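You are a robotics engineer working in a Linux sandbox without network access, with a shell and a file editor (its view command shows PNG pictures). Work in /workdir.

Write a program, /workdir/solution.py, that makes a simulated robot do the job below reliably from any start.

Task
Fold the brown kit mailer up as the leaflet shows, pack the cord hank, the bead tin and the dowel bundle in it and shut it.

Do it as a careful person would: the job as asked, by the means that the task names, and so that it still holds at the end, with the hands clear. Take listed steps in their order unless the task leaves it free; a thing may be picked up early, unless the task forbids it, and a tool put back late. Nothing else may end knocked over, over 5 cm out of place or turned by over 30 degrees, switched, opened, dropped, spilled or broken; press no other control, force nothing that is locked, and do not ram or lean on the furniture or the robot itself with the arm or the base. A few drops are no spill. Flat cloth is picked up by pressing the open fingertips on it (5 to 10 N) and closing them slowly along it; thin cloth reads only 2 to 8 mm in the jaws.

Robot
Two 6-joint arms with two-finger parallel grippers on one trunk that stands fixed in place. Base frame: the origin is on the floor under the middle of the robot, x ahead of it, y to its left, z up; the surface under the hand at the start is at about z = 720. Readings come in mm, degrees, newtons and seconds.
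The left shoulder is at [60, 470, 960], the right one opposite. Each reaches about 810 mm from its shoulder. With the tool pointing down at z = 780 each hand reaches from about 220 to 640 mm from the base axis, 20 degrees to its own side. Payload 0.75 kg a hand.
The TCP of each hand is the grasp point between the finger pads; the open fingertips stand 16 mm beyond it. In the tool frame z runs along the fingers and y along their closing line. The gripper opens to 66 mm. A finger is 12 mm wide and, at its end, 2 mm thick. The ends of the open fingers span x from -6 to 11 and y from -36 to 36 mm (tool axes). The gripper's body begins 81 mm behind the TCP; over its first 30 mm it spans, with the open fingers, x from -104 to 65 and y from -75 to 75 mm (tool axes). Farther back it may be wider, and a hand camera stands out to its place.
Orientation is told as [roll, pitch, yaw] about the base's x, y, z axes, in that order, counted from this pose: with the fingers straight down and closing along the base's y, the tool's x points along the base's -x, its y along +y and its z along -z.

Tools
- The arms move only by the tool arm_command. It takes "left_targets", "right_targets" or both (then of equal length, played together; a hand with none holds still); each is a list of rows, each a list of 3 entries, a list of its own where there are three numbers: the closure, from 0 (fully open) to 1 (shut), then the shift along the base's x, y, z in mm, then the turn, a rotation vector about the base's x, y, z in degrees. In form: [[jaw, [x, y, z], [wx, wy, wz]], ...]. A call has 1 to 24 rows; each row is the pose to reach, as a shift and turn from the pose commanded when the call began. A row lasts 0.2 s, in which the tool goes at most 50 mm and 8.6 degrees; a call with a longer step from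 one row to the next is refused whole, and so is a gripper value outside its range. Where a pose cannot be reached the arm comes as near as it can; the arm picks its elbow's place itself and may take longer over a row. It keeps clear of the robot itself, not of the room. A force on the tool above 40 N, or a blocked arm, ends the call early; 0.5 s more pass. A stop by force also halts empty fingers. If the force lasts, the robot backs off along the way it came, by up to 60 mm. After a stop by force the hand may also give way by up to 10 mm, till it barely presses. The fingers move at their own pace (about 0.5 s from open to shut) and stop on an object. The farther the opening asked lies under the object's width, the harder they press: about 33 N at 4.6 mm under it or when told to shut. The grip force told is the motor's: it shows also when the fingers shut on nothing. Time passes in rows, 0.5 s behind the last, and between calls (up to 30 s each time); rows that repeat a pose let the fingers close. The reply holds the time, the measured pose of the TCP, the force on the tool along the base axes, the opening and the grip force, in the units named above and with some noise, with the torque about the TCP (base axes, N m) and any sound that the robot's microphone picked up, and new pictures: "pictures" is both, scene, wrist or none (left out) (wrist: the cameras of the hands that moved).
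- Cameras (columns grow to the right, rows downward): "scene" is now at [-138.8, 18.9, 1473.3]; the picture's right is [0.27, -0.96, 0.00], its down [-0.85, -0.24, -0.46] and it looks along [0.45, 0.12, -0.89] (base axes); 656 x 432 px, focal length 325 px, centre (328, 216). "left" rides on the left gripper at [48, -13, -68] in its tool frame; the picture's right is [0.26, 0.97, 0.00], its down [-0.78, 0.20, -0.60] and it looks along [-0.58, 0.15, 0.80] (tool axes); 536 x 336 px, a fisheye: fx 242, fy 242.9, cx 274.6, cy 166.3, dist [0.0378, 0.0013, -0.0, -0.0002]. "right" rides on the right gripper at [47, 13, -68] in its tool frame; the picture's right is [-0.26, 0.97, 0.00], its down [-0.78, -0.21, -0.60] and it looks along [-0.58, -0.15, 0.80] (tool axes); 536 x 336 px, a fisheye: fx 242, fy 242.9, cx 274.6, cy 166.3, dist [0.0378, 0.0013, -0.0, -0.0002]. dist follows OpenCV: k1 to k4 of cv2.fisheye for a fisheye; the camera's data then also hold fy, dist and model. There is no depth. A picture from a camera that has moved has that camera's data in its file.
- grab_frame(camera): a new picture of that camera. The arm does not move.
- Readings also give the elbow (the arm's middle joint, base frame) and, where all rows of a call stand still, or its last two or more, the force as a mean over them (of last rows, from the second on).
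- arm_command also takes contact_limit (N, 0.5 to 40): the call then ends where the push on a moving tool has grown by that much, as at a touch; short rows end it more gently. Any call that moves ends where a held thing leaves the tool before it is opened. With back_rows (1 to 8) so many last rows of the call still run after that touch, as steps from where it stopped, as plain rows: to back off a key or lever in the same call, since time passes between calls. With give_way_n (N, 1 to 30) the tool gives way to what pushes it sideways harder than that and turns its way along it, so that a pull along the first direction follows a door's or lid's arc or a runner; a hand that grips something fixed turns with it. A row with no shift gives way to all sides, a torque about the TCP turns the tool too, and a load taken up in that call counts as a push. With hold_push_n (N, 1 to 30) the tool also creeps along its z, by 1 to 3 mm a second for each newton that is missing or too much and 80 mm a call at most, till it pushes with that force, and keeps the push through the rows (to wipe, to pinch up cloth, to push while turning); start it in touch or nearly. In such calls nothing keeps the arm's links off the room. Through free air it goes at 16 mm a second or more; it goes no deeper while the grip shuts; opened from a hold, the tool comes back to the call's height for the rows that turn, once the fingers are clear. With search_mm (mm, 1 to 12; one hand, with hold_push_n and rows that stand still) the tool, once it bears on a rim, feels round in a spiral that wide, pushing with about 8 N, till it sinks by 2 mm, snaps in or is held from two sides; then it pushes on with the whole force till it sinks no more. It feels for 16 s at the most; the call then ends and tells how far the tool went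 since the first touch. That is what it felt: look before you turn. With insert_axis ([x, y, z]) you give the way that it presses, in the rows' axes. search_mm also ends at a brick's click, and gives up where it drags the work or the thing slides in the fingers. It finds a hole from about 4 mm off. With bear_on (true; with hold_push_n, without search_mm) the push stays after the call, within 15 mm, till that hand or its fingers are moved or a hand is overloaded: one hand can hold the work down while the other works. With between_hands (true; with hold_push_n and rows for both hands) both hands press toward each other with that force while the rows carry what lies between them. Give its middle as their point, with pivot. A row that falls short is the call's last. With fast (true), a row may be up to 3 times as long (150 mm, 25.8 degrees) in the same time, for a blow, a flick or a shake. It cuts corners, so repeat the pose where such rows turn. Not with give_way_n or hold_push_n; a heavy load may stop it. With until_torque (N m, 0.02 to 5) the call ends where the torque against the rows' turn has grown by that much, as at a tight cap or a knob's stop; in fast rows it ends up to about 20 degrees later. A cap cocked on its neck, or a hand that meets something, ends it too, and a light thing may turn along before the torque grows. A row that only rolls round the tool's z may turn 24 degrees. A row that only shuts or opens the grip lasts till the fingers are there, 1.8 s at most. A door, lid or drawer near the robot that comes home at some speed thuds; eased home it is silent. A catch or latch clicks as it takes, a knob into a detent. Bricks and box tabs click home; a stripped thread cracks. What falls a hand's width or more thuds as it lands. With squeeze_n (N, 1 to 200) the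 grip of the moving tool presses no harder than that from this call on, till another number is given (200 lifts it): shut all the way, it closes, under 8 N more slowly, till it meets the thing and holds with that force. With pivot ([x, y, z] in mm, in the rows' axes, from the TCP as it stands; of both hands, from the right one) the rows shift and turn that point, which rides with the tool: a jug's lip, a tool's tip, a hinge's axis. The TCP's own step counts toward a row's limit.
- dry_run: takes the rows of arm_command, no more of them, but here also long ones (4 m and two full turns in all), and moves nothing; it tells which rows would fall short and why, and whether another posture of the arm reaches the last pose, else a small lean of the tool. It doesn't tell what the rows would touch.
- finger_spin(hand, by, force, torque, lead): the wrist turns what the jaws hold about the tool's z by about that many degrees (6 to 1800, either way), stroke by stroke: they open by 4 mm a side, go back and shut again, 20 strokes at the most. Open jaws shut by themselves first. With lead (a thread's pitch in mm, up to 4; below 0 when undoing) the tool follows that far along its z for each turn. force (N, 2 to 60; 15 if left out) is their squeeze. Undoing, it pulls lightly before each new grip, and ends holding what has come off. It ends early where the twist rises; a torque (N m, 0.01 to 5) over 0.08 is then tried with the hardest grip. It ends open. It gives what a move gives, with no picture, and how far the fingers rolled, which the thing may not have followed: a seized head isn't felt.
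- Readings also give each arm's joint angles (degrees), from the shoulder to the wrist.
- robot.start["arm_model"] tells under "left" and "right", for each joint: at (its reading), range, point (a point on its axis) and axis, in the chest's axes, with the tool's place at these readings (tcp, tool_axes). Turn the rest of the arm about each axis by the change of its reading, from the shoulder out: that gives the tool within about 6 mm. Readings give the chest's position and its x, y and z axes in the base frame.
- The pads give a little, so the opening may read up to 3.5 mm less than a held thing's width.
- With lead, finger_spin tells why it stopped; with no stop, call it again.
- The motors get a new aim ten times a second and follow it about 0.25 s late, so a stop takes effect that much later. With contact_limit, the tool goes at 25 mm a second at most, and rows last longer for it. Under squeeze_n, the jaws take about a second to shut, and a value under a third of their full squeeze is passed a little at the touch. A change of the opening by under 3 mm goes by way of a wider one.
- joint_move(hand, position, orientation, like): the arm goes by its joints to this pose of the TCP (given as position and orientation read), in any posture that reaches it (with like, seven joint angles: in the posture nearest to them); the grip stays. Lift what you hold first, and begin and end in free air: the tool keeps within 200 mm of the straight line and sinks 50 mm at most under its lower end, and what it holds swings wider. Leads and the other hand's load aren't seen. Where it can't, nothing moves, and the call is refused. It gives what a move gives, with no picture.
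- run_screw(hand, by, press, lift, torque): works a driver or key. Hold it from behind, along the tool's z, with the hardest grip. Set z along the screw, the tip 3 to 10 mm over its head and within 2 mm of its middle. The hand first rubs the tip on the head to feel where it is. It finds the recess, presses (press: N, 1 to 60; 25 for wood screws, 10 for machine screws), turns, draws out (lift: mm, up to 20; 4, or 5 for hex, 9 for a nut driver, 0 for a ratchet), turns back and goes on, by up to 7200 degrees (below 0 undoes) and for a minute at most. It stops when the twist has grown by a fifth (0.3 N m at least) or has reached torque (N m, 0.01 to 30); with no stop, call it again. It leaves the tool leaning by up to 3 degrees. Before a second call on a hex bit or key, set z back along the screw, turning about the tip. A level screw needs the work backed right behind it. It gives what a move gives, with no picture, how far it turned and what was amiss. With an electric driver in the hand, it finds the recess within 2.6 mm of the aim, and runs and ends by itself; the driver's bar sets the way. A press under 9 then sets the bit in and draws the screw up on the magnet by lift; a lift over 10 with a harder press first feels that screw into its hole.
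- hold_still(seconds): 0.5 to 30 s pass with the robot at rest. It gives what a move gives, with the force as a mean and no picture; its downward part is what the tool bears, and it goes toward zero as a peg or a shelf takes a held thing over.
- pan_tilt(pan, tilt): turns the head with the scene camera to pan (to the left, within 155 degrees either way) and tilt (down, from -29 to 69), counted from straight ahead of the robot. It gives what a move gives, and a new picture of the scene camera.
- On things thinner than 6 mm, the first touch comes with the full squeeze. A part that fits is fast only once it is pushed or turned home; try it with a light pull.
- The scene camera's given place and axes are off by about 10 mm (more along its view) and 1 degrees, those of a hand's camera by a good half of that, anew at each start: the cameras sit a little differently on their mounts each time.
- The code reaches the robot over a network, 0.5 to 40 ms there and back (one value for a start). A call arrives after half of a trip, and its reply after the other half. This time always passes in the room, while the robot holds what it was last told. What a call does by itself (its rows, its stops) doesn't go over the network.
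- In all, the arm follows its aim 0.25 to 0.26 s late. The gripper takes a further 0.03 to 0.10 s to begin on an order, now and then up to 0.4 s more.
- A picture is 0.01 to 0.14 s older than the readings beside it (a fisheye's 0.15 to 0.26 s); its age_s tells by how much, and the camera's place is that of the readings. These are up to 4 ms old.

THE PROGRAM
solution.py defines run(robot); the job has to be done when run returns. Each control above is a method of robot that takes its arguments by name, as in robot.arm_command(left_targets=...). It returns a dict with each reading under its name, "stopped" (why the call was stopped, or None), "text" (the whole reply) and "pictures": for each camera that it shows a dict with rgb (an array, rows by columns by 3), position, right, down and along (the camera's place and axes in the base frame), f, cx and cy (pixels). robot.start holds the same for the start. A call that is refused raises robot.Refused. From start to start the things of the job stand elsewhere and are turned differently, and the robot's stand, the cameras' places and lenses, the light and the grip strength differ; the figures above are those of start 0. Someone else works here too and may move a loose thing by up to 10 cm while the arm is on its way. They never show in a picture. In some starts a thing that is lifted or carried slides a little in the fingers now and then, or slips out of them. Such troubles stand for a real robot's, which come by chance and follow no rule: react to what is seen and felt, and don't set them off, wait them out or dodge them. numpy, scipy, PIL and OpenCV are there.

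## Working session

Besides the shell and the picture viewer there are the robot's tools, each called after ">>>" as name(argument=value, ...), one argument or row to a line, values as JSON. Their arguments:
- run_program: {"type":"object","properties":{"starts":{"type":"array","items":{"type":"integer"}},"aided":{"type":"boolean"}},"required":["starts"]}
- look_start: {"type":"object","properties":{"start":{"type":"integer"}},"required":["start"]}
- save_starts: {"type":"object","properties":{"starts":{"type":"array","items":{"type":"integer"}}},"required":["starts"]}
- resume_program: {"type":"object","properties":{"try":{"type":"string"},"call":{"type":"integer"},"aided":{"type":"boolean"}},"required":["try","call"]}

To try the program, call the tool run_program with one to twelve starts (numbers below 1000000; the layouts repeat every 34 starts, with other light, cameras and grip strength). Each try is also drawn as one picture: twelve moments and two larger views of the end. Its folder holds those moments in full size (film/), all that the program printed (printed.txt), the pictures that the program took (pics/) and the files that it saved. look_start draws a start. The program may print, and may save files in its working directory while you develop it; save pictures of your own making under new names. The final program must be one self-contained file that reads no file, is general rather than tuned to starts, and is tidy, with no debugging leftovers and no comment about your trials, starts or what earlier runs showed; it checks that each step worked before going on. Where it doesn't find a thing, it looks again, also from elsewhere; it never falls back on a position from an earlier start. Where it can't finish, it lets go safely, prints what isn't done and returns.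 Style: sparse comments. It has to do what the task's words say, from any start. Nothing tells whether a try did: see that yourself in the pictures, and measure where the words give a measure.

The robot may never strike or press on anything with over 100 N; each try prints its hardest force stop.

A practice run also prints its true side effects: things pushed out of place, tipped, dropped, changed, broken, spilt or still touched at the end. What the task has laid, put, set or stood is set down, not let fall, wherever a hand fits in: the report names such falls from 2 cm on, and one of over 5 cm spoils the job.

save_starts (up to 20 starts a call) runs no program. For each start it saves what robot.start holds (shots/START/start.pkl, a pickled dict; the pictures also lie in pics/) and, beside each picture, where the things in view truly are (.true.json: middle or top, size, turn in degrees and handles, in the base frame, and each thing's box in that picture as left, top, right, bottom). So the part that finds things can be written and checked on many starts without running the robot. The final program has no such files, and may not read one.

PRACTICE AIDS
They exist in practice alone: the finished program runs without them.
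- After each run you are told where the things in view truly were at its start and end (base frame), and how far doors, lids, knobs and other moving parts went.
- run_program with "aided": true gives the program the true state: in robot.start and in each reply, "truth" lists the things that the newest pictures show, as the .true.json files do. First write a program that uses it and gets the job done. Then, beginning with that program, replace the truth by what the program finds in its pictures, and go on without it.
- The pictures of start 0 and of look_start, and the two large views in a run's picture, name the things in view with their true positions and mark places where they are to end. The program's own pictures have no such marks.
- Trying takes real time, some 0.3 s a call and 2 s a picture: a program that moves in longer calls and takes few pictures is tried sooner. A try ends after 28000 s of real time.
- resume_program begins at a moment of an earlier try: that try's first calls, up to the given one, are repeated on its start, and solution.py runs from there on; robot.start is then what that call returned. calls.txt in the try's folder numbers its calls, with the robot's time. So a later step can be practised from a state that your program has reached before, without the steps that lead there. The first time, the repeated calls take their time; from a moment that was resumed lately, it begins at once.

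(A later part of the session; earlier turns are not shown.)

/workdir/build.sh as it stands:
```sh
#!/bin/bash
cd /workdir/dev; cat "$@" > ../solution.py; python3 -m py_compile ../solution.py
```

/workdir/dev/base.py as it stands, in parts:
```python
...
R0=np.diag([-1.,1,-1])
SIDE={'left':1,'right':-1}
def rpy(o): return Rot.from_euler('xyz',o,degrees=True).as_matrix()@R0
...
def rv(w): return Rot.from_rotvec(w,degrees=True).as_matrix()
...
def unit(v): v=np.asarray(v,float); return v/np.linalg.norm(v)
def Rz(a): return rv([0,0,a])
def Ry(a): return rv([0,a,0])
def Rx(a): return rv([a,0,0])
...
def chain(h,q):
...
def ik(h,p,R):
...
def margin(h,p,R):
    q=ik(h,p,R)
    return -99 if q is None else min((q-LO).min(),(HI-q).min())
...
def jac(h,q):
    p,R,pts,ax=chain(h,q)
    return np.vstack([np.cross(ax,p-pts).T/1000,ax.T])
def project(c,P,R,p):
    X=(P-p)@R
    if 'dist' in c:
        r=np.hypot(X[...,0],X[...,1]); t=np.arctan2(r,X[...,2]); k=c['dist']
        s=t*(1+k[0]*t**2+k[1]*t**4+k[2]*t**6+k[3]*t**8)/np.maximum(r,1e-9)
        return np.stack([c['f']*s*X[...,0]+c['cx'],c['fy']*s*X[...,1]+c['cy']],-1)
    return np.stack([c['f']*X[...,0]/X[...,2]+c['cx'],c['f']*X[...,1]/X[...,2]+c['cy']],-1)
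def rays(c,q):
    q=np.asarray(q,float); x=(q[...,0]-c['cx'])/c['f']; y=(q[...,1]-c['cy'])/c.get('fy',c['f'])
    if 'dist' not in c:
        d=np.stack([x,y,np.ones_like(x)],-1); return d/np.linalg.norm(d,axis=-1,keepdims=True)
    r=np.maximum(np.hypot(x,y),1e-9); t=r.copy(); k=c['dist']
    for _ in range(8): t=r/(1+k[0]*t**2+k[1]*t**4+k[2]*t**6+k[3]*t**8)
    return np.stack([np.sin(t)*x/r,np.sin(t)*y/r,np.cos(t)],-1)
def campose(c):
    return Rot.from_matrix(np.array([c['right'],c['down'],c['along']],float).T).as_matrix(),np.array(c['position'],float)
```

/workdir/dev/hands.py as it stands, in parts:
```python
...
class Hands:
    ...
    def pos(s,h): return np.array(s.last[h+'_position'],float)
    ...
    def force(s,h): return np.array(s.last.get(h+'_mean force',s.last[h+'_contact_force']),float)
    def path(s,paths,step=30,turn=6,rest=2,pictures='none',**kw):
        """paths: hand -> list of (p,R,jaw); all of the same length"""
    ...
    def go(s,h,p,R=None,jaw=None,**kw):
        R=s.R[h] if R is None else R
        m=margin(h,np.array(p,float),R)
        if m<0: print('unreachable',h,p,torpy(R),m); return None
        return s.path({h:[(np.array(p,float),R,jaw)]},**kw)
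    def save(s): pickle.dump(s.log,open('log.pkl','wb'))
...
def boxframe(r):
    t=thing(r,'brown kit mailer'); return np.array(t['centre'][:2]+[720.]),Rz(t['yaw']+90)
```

```bash
cd /workdir; cat > tmp/t8.py <<'E'
for f in('base','hands','flatfit'): exec(open(f'dev/{f}.py').read())
F=pickle.load(open('tmp/fits.pkl','rb'))
ims=[]
for k in(0,14):
    f=F[k]; h=f[1]; r=f[2]; c=r['pictures'][h]; Rc,pc=campose(c); Rt=rpy(r[h+'_orientation']); pt=np.array(r[h+'_position'])
    im=cv2.resize((255*(c['rgb'][70:260,100:450,::-1]/255.)**.6).astype(np.uint8),None,fx=4,fy=4,interpolation=cv2.INTER_CUBIC)
    for y in(-33,33):
        for x in(-4,8):
            q=project(c,pt+Rt@[x,y,16],Rc,pc); cv2.circle(im,(int((q[0]-100+.5)*4),int((q[1]-70+.5)*4)),3,(0,0,255),-1)
    ims.append(im)
cv2.imwrite('tmp/a.jpg',np.vstack(ims))
E
python3 tmp/t8.py
```

```text
(no output)
```

View /workdir/tmp/a.jpg

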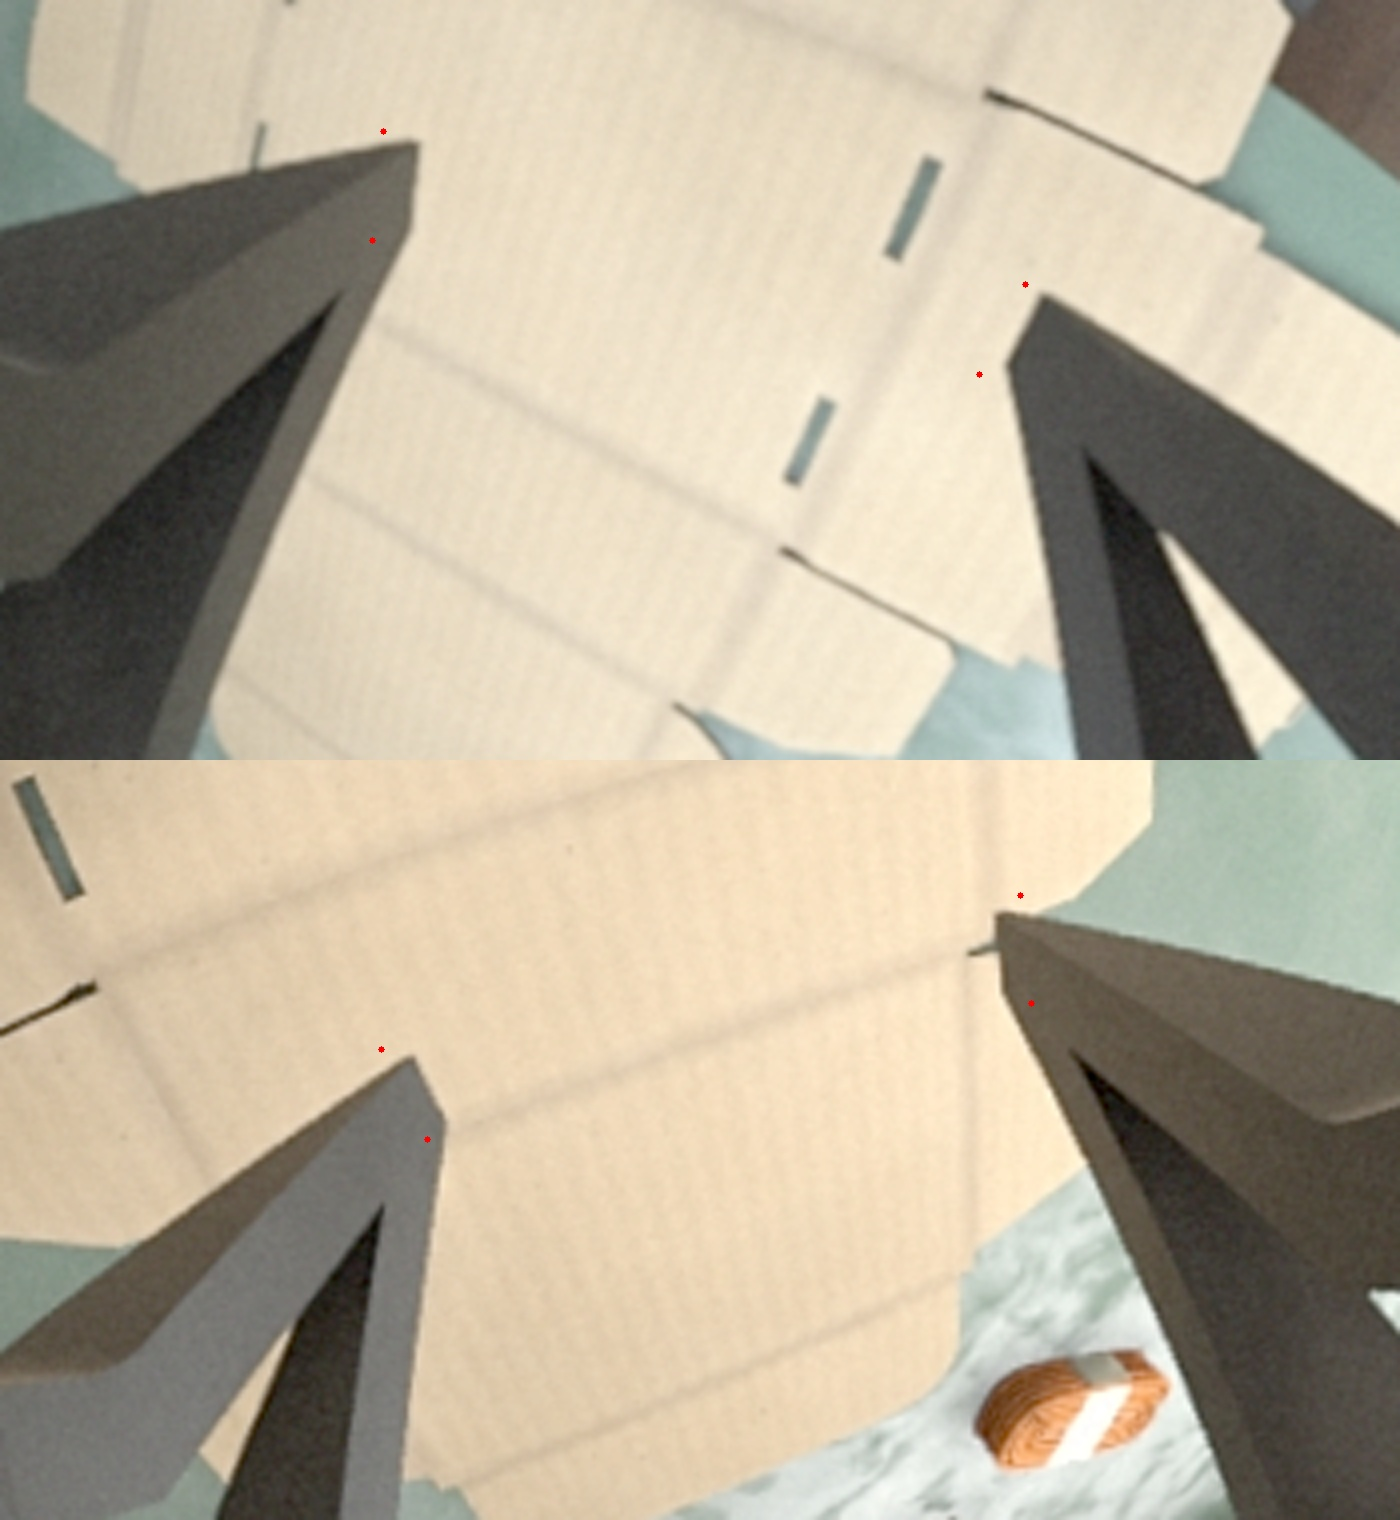

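```bash
cd /workdir; cat > tmp/t9.py <<'E'
for f in('base','hands','flatfit'): exec(open(f'dev/{f}.py').read())
np.set_printoptions(precision=2)
F=pickle.load(open('tmp/fits.pkl','rb'))
obs={0:dict(m=[-0.5,0.18,0.05,-0.55,-3.58,-0.34],pts={-1:[(418,143),(410,232),(212,697),(405,141),(0,232)],1:[(1043,295),(1007,365),(1078,758),(1049,295),(1399,520)]}),
     14:dict(m=[-0.8,-0.64,-0.05,7.59,-1.07,-7.22],pts={-1:[(413,297),(446,365),(402,715),(408,297),(0,585)],1:[(997,155),(1003,232),(1238,758),(1008,152),(1399,245)]})}
def res(x):
    out=[]
    for i,(k,o) in enumerate(obs.items()):
        f=F[k]; h=f[1]; r=f[2]; c=r['pictures'][h]; Rc,pc=campose(c); Rt=rpy(r[h+'_orientation']); pt=np.array(r[h+'_position'])
        m=np.array(o['m'])+x[12+6*i:18+6*i]; R=rv(m[:3])@Rt.T@Rc; p=Rt.T@(pc-pt)+m[3:]; g=r[h+'_finger_gap']/2
        for s,P in o['pts'].items():
            q=np.array(P)/4-.5+[100,70]; d=rays(c,q)@R.T; T=lambda v:np.array([v[0],s*(g+v[1]),v[2]])-p
            A=T([x[0],x[1],x[2]]);B=T([x[3],x[1],x[2]]);C=T([x[4],x[5],-30]);D=T([x[6],x[7],x[2]]);E=T([x[8],x[9],-30])
            out+=list(np.cross(d[0],unit(A))*242)+list(np.cross(d[1],unit(B))*242)+[242*d[2]@unit(np.cross(B,C)),242*d[3]@unit(np.cross(D,E)),242*d[4]@unit(np.cross(D,E))]
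    return np.r_[np.array(out)/.4,(x[6]-x[0])/.2,x[10:12],x[12:]/np.tile([.15]*3+[1]*3,2)]
s=least_squares(res,np.r_[7,0,16,-3,-18,4,7,1.5,18,20,0,0,np.zeros(12)]); print(s.x,np.abs(s.fun).max())
print([ (F[k][2][F[k][1]+'_finger_gap']) for k in obs])
E
python3 tmp/t9.py
```

```text
[  8.31  -0.41  15.62  -1.22 -16.81   3.63   8.24   1.13  19.08  17.25   0.    -0.     0.08  -0.12  -0.19   1.44  -0.35  -0.23   0.     0.11  -0.05  -1.44   0.39   0.23] 1.5735766259971842
[66.0, 66.0]
```

```bash
cd /workdir; cat > dev/e2.py <<'E'
def run(robot):
    H=Hands(robot); c,B=boxframe(robot.start); rng=np.random.default_rng(int(c[0]))
    for h in SIDE: H.R[h]=R0
    cen={h:np.array([330,170.*SIDE[h],850]) for h in SIDE}
    H.path({h:[(cen[h],R0,1)] for h in SIDE})
    for k in range(60):
        T={}
        for h in SIDE:
            s=SIDE[h]
            while 1:
                if k%4==0:
                    p=cen[h]+rng.uniform(-1,1,3)*[100,70,70]; R=Rx(-s*rng.uniform(0,50))@Ry(rng.uniform(-25,15))@Rz(-s*rng.uniform(-20,110))@R0
                else: p=H.p[h]+rng.normal(size=3)*[3,8,16][k%4-1]; R=H.R[h]
                q=ik(h,p,R)
                if margin(h,p,R)>8 and q[4]>20 and p[2]>785 and (p-200*R[:,2])[0]>200 and s*p[1]>90: break
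            T[h]=[(p,R,1)]
        H.path(T,step=30 if k%4==0 else [30,4][k//4%2],rest=[0,2][k//8%2])
    H.path({h:[(np.array([330,300.*SIDE[h],900]),R0,1)] for h in SIDE})
    H.log.append(None)
    for h in SIDE:
      for tilt in(0,40):
        R=B@Rx(-SIDE[h]*tilt)@R0; p=c+B@[0,SIDE[h]*50,0]-16*R[:,2]
        H.go(h,p+[0,0,60],R)
        for z in range(24,-24,-3):
            r=H.go(h,p+[0,0,z],R,step=4)
            print(h,tilt,z,H.pos(h)-p,H.force(h),r[h+'_ft_torque'],file=open('out.txt','a'))
            if r['stopped']: break
        if not r['stopped']: r=H.go(h,H.p[h],R,pictures='wrist')
        H.go(h,p+[0,0,60],R)
      H.go(h,np.array([330,300.*SIDE[h],900]),R0)
    H.save()
E
./build.sh base.py hands.py e2.py
```

```text
(no output)
```

>>> run_program(
  starts=[8],
  aided=true,
)

```text
start 8: the program ran to its end; ended at 209 s after 137 calls; force stops 2, the hardest at 40 N; side effects: none; picture: runs/005_start8/film.png
truly, at the start (base frame, mm): brown kit mailer middle [310.0, -10.0, 721.0], turned -99.0 degrees; cord hank middle [454.0, 370.0, 730.0], turned -153.0 degrees; brown kit mailer inside top [314.0, -11.0, 723.0], turned -99.0 degrees; bead tin middle [410.0, 267.0, 730.0], turned 68.0 degrees; dowel bundle middle [435.0, -277.0, 728.0], turned 140.0 degrees; brown kit mailer right outer wall middle [292.0, -132.0, 721.0], turned to -0.0 degrees (shut 90.0, open 0.0); brown kit mailer right front ear middle [212.0, -111.0, 721.0], turned to -0.0 degrees (shut 90.0, open 0.0); brown kit mailer front wall middle [228.0, 2.0, 721.0], turned to 0.0 degrees (shut 90.0, open 0.0); brown kit mailer right wall top middle [287.0, -164.0, 721.0], turned to 0.0 degrees (shut 90.0, open 0.0); brown kit mailer right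 back ear middle [374.0, -135.0, 721.0], turned to 0.0 degrees (shut 90.0, open 0.0); brown kit mailer back wall middle [392.0, -23.0, 721.0], turned to -0.0 degrees (shut 90.0, open 0.0); brown kit mailer right inner wall middle [282.0, -195.0, 721.0], turned to 0.0 degrees (shut 90.0, open 0.0); brown kit mailer left outer wall middle [328.0, 111.0, 721.0], turned to -0.0 degrees (shut 90.0, open 0.0); brown kit mailer left front ear middle [246.0, 114.0, 721.0], turned to -0.0 degrees (shut 90.0, open 0.0); brown kit mailer right lid wing middle [458.0, -137.0, 721.0], turned to 0.0 degrees (shut 90.0, open 0.0); brown kit mailer lid middle [472.0, -35.0, 721.0], turned to -0.0 degrees (shut 90.0, open 0.0)
truly, at the end (base frame, mm): brown kit mailer middle [322.0, -7.0, 722.0], turned -99.0 degrees; cord hank middle [454.0, 370.0, 730.0], turned -153.0 degrees; brown kit mailer inside top [326.0, -8.0, 723.0], turned -99.0 degrees; bead tin middle [410.0, 267.0, 730.0], turned 68.0 degrees; dowel bundle middle [435.0, -277.0, 728.0], turned 140.0 degrees; brown kit mailer right inner wall middle [294.0, -192.0, 722.0], turned to 0.0 degrees (shut 90.0, open 0.0); yellow cord peg middle [327.0, 417.0, 730.0], turned -90.0 degrees; brown kit mailer left inner wall middle [351.0, 177.0, 722.0], turned to 0.0 degrees (shut 90.0, open 0.0); brown kit mailer right wall top middle [299.0, -160.0, 722.0], turned to -0.0 degrees (shut 90.0, open 0.0); brown kit mailer left wall top middle [346.0, 146.0, 722.0], turned to 0.1 degrees (shut 90.0, open 0.0); brown kit mailer right outer wall middle [304.0, -128.0, 722.0], turned to 0.1 degrees (shut 90.0, open 0.0); brown kit mailer right back ear middle [386.0, -132.0, 722.0], turned to 0.0 degrees (shut 90.0, open 0.0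); brown kit mailer left outer wall middle [341.0, 114.0, 722.0], turned to 0.1 degrees (shut 90.0, open 0.0); brown kit mailer left front ear middle [259.0, 117.0, 722.0], turned to 0.3 degrees (shut 90.0, open 0.0); yellow swag cord middle [239.0, 485.0, 724.0]; brown kit mailer right lid wing middle [470.0, -134.0, 722.0], turned to 0.2 degrees (shut 90.0, open 0.0)
truly, parts that move: brown kit mailer right outer wall turns from 90 (shut) to 0 (open) degrees: -0 at the start, -0 to 0.9 on the way, 0.1 at the end; brown kit mailer right front ear turns from 90 (shut) to 0 (open) degrees: -0 at the start, -0 to -0 on the way, 0 at the end; brown kit mailer front wall turns from 90 (shut) to 0 (open) degrees: 0 at the start, 0 to 0.4 on the way, 0.4 at the end; brown kit mailer right wall top turns from 90 (shut) to 0 (open) degrees: 0 at the start, 0 to 0 on the way, -0 at the end; brown kit mailer right back ear turns from 90 (shut) to 0 (open) degrees: 0 at the start, 0 to 0 on the way, 0 at the end; brown kit mailer back wall turns from 90 (shut) to 0 (open) degrees: -0 at the start, -0 to 0.1 on the way, -0 at the end; brown kit mailer right inner wall turns from 90 (shut) to 0 (open) degrees: 0 at the start, 0 to 0 on the way, 0 at the end; brown kit mailer left outer wall turns from 90 (shut) to 0 (open) degrees: -0 at the start, -0 to 0.7 on the way, 0.1 at the end
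']
  !! ['stops so far: 1, the hardest at 40 N']
  !! ['stops so far: 1, the hardest at 40 N']
  !! ['stops so far: 1, the hardest at 40 N']
  !! ['stops so far: 1, the hardest at 40 N']
  !! ['stops so far: 1, the hardest at 40 N']
  !! ['stops so far: 1, the hardest at 40 N']
  !! ['stops so far: 1, the hardest at 40 N']
  !! ['stops so far: 1, the hardest at 40 N']
  !! ['stops so far: 1, the hardest at 40 N']
  !! ['stops so far: 1, the hardest at 40 N']
  !! ['stops so far: 1, the hardest at 40 N']
  !! ['stops so far: 1, the hardest at 40 N']
  !! ['stops so far: 1, the hardest at 40 N']
  !! ['stops so far: 1, the hardest at 40 N']
  !! ['stops so far: 1, the hardest at 40 N']
  !! ['stops so far: 1, the hardest at 40 N']
  !! ['stops so far: 1, the hardest at 40 N']
  !! ['stops so far: 1, the hardest at 40 N']
  !! ['stops so far: 1, the hardest at 40 N']
  !! ['stops so far: 1, the hardest at 40 N']
  !! ['stops so far: 1, the hardest at 40 N']
  !! ['stops so far: 1, the hardest at 40 N']
  !! ['stops so far: 1, the hardest at 40 N']
  !! ['stops so far: 1, the hardest at 40 N']
  !! ['stops so far: 1, the hardest at 40 N']
  !! ['stops so far: 2, the hardest at 40 N', 'stopped in row 3 (right hand): the force on the tool passed its limit at 40 N (the readings are from after the stop); the commanded pose is now the measured one']
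  stopped stopped in row 3 (right hand): the force on the tool passed its limit at 40 N (the readings are from after the stop); the commanded pose is now the measured one
  !! ['stops so far: 2, the hardest at 40 N']
  !! ['stops so far: 2, the hardest at 40 N']
  !! ['stops so far: 2, the hardest at 40 N']
  !! ['stops so far: 2, the hardest at 40 N']
  !! ['stops so far: 2, the hardest at 40 N']
  !! ['stops so far: 2, the hardest at 40 N']
  !! ['stops so far: 2, the hardest at 40 N']
  !! ['stops so far: 2, the hardest at 40 N']
  !! ['stops so far: 2, the hardest at 40 N']
  !! ['stops so far: 2, the hardest at 40 N']
  !! ['stops so far: 2, the hardest at 40 N']
  !! ['stops so far: 2, the hardest at 40 N']
  !! ['stops so far: 2, the hardest at 40 N']
  !! ['stops so far: 2, the hardest at 40 N']
  !! ['stops so far: 2, the hardest at 40 N']
  !! ['stops so far: 2, the hardest at 40 N']
  !! ['stops so far: 2, the hardest at 40 N']
  !! ['stops so far: 2, the hardest at 40 N']
  !! ['stops so far: 2, the hardest at 40 N']
  !! ['stops so far: 2, the hardest at 40 N']
  !! ['stops so far: 2, the hardest at 40 N']
```

```bash
cd /workdir; cat runs/005_start8/out.txt
```

```text
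left 0 24 [-0.9  2.  26.2] [ 0.6 -0.2  3.2] [0.15, 0.1, -0.03]
left 0 21 [-1.3  2.8 23.3] [-0.6  1.6  3.3] [0.19, 0.11, 0.0]
left 0 18 [-1.7  3.1 19.3] [-1.3  2.8  3.5] [0.19, 0.12, 0.01]
left 0 15 [-1.4  3.1 16.7] [-1.6  2.9  3.6] [0.17, 0.1, 0.0]
left 0 12 [-1.2  2.6 14.7] [-0.6  1.4  3.7] [0.23, 0.12, -0.02]
left 0 9 [-1.1  3.  11. ] [-0.5  1.1  3.2] [0.19, 0.09, 0.0]
left 0 6 [-1.6  3.3  7.4] [-2.1  3.1  3.6] [0.18, 0.12, 0.02]
left 0 3 [-1.8  3.3  4.3] [-1.3  2.3  3.5] [0.17, 0.06, -0.01]
left 0 0 [-1.8  3.5  2.8] [-2.3  3.9  6.3] [0.18, 0.11, -0.01]
left 0 -3 [-1.7  3.3  2.8] [-4.   6.3 12.2] [0.29, 0.13, -0.02]
left 0 -6 [-1.3  2.6  2.9] [-6.1 10.7 17.2] [0.33, 0.2, -0.03]
left 0 -9 [-0.9  1.9  2.7] [-6.7 11.2 21. ] [0.36, 0.27, 0.0]
left 0 -12 [-0.4  1.2  2.6] [-6.8 11.4 23.5] [0.33, 0.27, -0.05]
left 0 -15 [0.2 0.3 2.7] [-8.6 14.9 28.1] [0.37, 0.3, -0.04]
left 0 -18 [ 0.1 -1.3  2.9] [-10.4  17.3  32.7] [-0.17, -0.07, 0.05]
left 40 24 [-0.3 -0.5 29.3] [-1.5  2.5  4. ] [-0.02, 0.12, -0.25]
left 40 21 [-0.6 -0.  25.6] [-3.   3.9  4.7] [-0.04, 0.14, -0.2]
left 40 18 [-0.9  0.2 21.7] [-3.7  4.9  5.1] [-0.04, 0.08, -0.2]
left 40 15 [-0.7 -0.  19.2] [-4.3  4.7  4.8] [-0.04, 0.13, -0.24]
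left 40 12 [-0.8 -0.  16.2] [-4.1  4.9  5.2] [-0.04, 0.14, -0.21]
left 40 9 [-0.9  0.1 13.1] [-3.8  4.8  5.4] [-0.02, 0.14, -0.19]
left 40 6 [-0.8 -0.1 10.2] [-4.2  5.1  4.8] [-0.05, 0.11, -0.19]
left 40 3 [-1.   0.1  6.8] [-3.8  4.3  5.3] [-0.03, 0.15, -0.2]
left 40 0 [-0.8  0.2  4.4] [-3.5  4.7  6.3] [-0.05, 0.09, -0.18]
left 40 -3 [-0.1 -1.   4.1] [-5.1  6.3 10.2] [0.05, -0.02, -0.08]
left 40 -6 [ 0.8 -2.2  3.9] [-6.2  8.  13.5] [0.12, -0.1, -0.01]
left 40 -9 [ 1.5 -3.1  3.5] [-6.1  8.  16.9] [0.12, -0.13, 0.01]
left 40 -12 [ 2.5 -4.4  3.5] [-7.3 10.4 21. ] [0.09, -0.08, -0.07]
left 40 -15 [ 3.2 -5.4  3.5] [-7.8 11.1 23. ] [0.06, -0.05, -0.02]
left 40 -18 [ 4.  -6.7  3.2] [-8.6 12.7 26.7] [0.06, -0.03, -0.03]
left 40 -21 [ 5.  -8.2  3.2] [-9.3 13.  29.3] [0.05, -0.01, -0.04]
right 0 24 [ 0.8  0.4 28.5] [0.7 1.1 3.4] [-0.19, 0.15, 0.0]
right 0 21 [ 0.3  0.4 25.4] [ 0.4 -0.2  3.5] [-0.19, 0.16, 0.02]
right 0 18 [ 0.3  0.1 22.2] [-0.  -0.8  3.6] [-0.21, 0.15, 0.0]
right 0 15 [-0.1 -0.3 18.4] [-1.1 -1.7  3.1] [-0.2, 0.18, -0.01]
right 0 12 [-0.4 -0.6 14.5] [-1.2 -2.5  3.3] [-0.2, 0.17, -0.04]
right 0 9 [ 0.  -0.3 12.9] [-0.3 -1.   3.6] [-0.2, 0.17, -0.04]
right 0 6 [-0.1 -0.2 10. ] [-0.  -0.4  4. ] [-0.2, 0.14, -0.02]
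right 0 3 [ 0.  -0.2  7.1] [ 0.1 -0.4  3.3] [-0.16, 0.13, -0.06]
right 0 0 [-0.1 -0.6  4.1] [ 0.2 -0.6  3.3] [-0.19, 0.16, -0.04]
right 0 -3 [ 0.  -0.4  3.8] [-1.1 -2.8  8.9] [-0.18, 0.21, -0.04]
right 0 -6 [ 0.1 -0.4  3.7] [-3.  -6.1 14.6] [-0.24, 0.24, -0.02]
right 0 -9 [ 0.2 -0.3  3.6] [ -5.6 -10.2  22.1] [-0.35, 0.4, 0.04]
right 0 -12 [0.3 0.4 3.6] [ -7.  -12.5  25.6] [-0.42, 0.41, 0.03]
right 0 -15 [0.7 0.9 3.5] [ -7.5 -13.3  29.4] [-0.47, 0.48, 0.08]
right 0 -18 [1.3 1.8 3.6] [ -8.9 -16.5  32.9] [-0.49, 0.53, 0.09]
right 0 -21 [2.2 2.9 4.3] [-10.4 -17.5  34.4] [0.04, -0.11, 0.08]
right 40 24 [-1.1  0.3 27.1] [-3.3 -3.8  4.9] [-0.22, -0.11, -0.02]
right 40 21 [-1.   0.2 24. ] [-3.  -3.8  5.2] [-0.19, -0.07, -0.01]
right 40 18 [-0.9  0.2 21.2] [-2.9 -3.2  5. ] [-0.26, -0.11, -0.03]
right 40 15 [-0.7  0.  18.3] [-2.5 -3.2  4.9] [-0.23, -0.12, -0.03]
right 40 12 [-1.2 -0.6 14.6] [-3.  -3.5  5. ] [-0.28, -0.07, -0.03]
right 40 9 [-1.  -0.7 11.7] [-2.8 -3.7  5.4] [-0.22, -0.08, -0.03]
right 40 6 [-1.1 -0.8  9.6] [-2.7 -3.7  5.5] [-0.24, -0.07, 0.03]
right 40 3 [-1.6 -0.4  7.3] [-2.9 -4.4  7.1] [-0.24, -0.04, -0.02]
right 40 0 [0.2 1.7 6.7] [-4.2 -6.7 11.2] [-0.18, 0.03, 0.05]
right 40 -3 [0.8 2.7 6.3] [-5.5 -9.  16.5] [-0.15, 0.11, 0.09]
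right 40 -6 [1.2 3.6 6.2] [ -6.  -10.   19.7] [-0.15, 0.14, 0.14]
right 40 -9 [2.6 5.6 6.1] [ -7.  -11.9  23. ] [-0.15, 0.17, 0.13]
right 40 -12 [3.2 6.4 5.8] [ -6.9 -12.3  25.5] [-0.17, 0.19, 0.14]
right 40 -15 [4.  7.9 5.6] [ -8.5 -14.   29. ] [-0.09, 0.25, 0.15]
right 40 -18 [4.6 9.4 5.3] [ -9.3 -15.1  32.6] [-0.07, 0.26, 0.14]
right 40 -21 [ 5.3 10.4  5.5] [-10.  -15.9  34.6] [-0.08, 0.29, 0.16]
```

```bash
cd /workdir; cat > tmp/t10.py <<'E'
for f in('base','hands','flatfit'): exec(open(f'dev/{f}.py').read())
np.set_printoptions(precision=2)
L=pickle.load(open('runs/005_start8/log.pkl','rb')); L=L[:L.index(None)]
for h in SIDE:
    QM=np.array([ik(h,np.array(r[h+'_position']),rpy(r[h+'_orientation'])) for _,_,r in L])
    def grav(q):
        p,R,pts,ax=chain(h,q); G=np.zeros((6,3)); 
        for k,(c,js) in enumerate((((pts[2]+pts[1])/2,[1]),((pts[3]+pts[2])/2,[1,2]),(p-130*R[:,2],[1,2,3,4]))):
            for j in js: G[j,k]=np.cross(c-pts[j],[0,0,-1])@ax[j]/300
        return G
    G=np.array([grav(q) for q in QM])
    def f(x):
        QC=np.array([ik(h,cp[h]+x[:3],cR[h]@rv(x[3:6])) for cp,cR,_ in L]); d=x[6:12]
        sag=G[:,:,0]*[0,x[12],0,0,0,0]+G[:,:,1]*[0,x[13],x[14],0,0,0]+G[:,:,2]*[0,x[15],x[16],x[17],x[18],0]
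        eq=QC+sag; pred=np.clip(QM[:-1],eq[1:]-d,eq[1:]+d)
        return QM[1:]-pred,sag
    s=least_squares(lambda x:np.r_[f(x)[0].ravel(),x[3:6],x[12:]*.1],np.r_[0,0,5,0,0,0,.2,.7,.6,.2,.3,.3,np.zeros(7)],loss='soft_l1',f_scale=.1)
    e,sag=f(s.x); print(h,'init',s.x[:6],'band',s.x[6:12],'sag',s.x[12:],'rms',e.std(0),'mean sag',sag.mean(0),sag.std(0))
    print(' by kind',[e[(np.arange(len(e))%4==k)].std(0) for k in range(4)])
    C=np.array([jac(h,q)[:3]@np.radians(ee)*1000 for q,ee in zip(QM[1:],e)]); print(' cart',C.std(0),abs(C).max(0))
E
python3 tmp/t10.py
```

```text
left init [ 0.14  0.36  6.21 -0.04 -0.12  0.21] band [0.15 0.63 0.4  0.27 0.19 0.23] sag [-0.38 -0.   -0.22  0.84  0.36  0.95  0.76] rms [0.12 0.3  0.16 0.25 0.16 0.31] mean sag [ 0.    0.95  0.21 -0.04 -0.01  0.  ] [0.   0.1  0.03 0.04 0.05 0.  ]
 by kind [array([0.13, 0.5 , 0.22, 0.32, 0.23, 0.34]), array([0.09, 0.06, 0.13, 0.3 , 0.12, 0.37]), array([0.09, 0.11, 0.12, 0.16, 0.13, 0.2 ]), array([0.12, 0.13, 0.12, 0.17, 0.1 , 0.24])]
 cart [0.85 0.79 2.02] [2.26 2.71 9.42]
right init [ 1.41  2.27  8.31 -0.36  0.05 -0.22] band [0.18 0.68 0.33 0.25 0.19 0.3 ] sag [ 1.61 -0.11 -0.64  0.35  0.84  2.19  1.1 ] rms [0.13 0.2  0.22 0.21 0.16 0.24] mean sag [ 0.    0.72  0.44 -0.06  0.02  0.  ] [0.   0.13 0.05 0.07 0.07 0.  ]
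 by kind [array([0.18, 0.29, 0.31, 0.24, 0.22, 0.26]), array([0.08, 0.11, 0.15, 0.19, 0.13, 0.22]), array([0.09, 0.1 , 0.18, 0.16, 0.12, 0.14]), array([0.14, 0.2 , 0.16, 0.22, 0.12, 0.28])]
 cart [0.92 0.9  1.19] [3.34 3.09 4.89]
```

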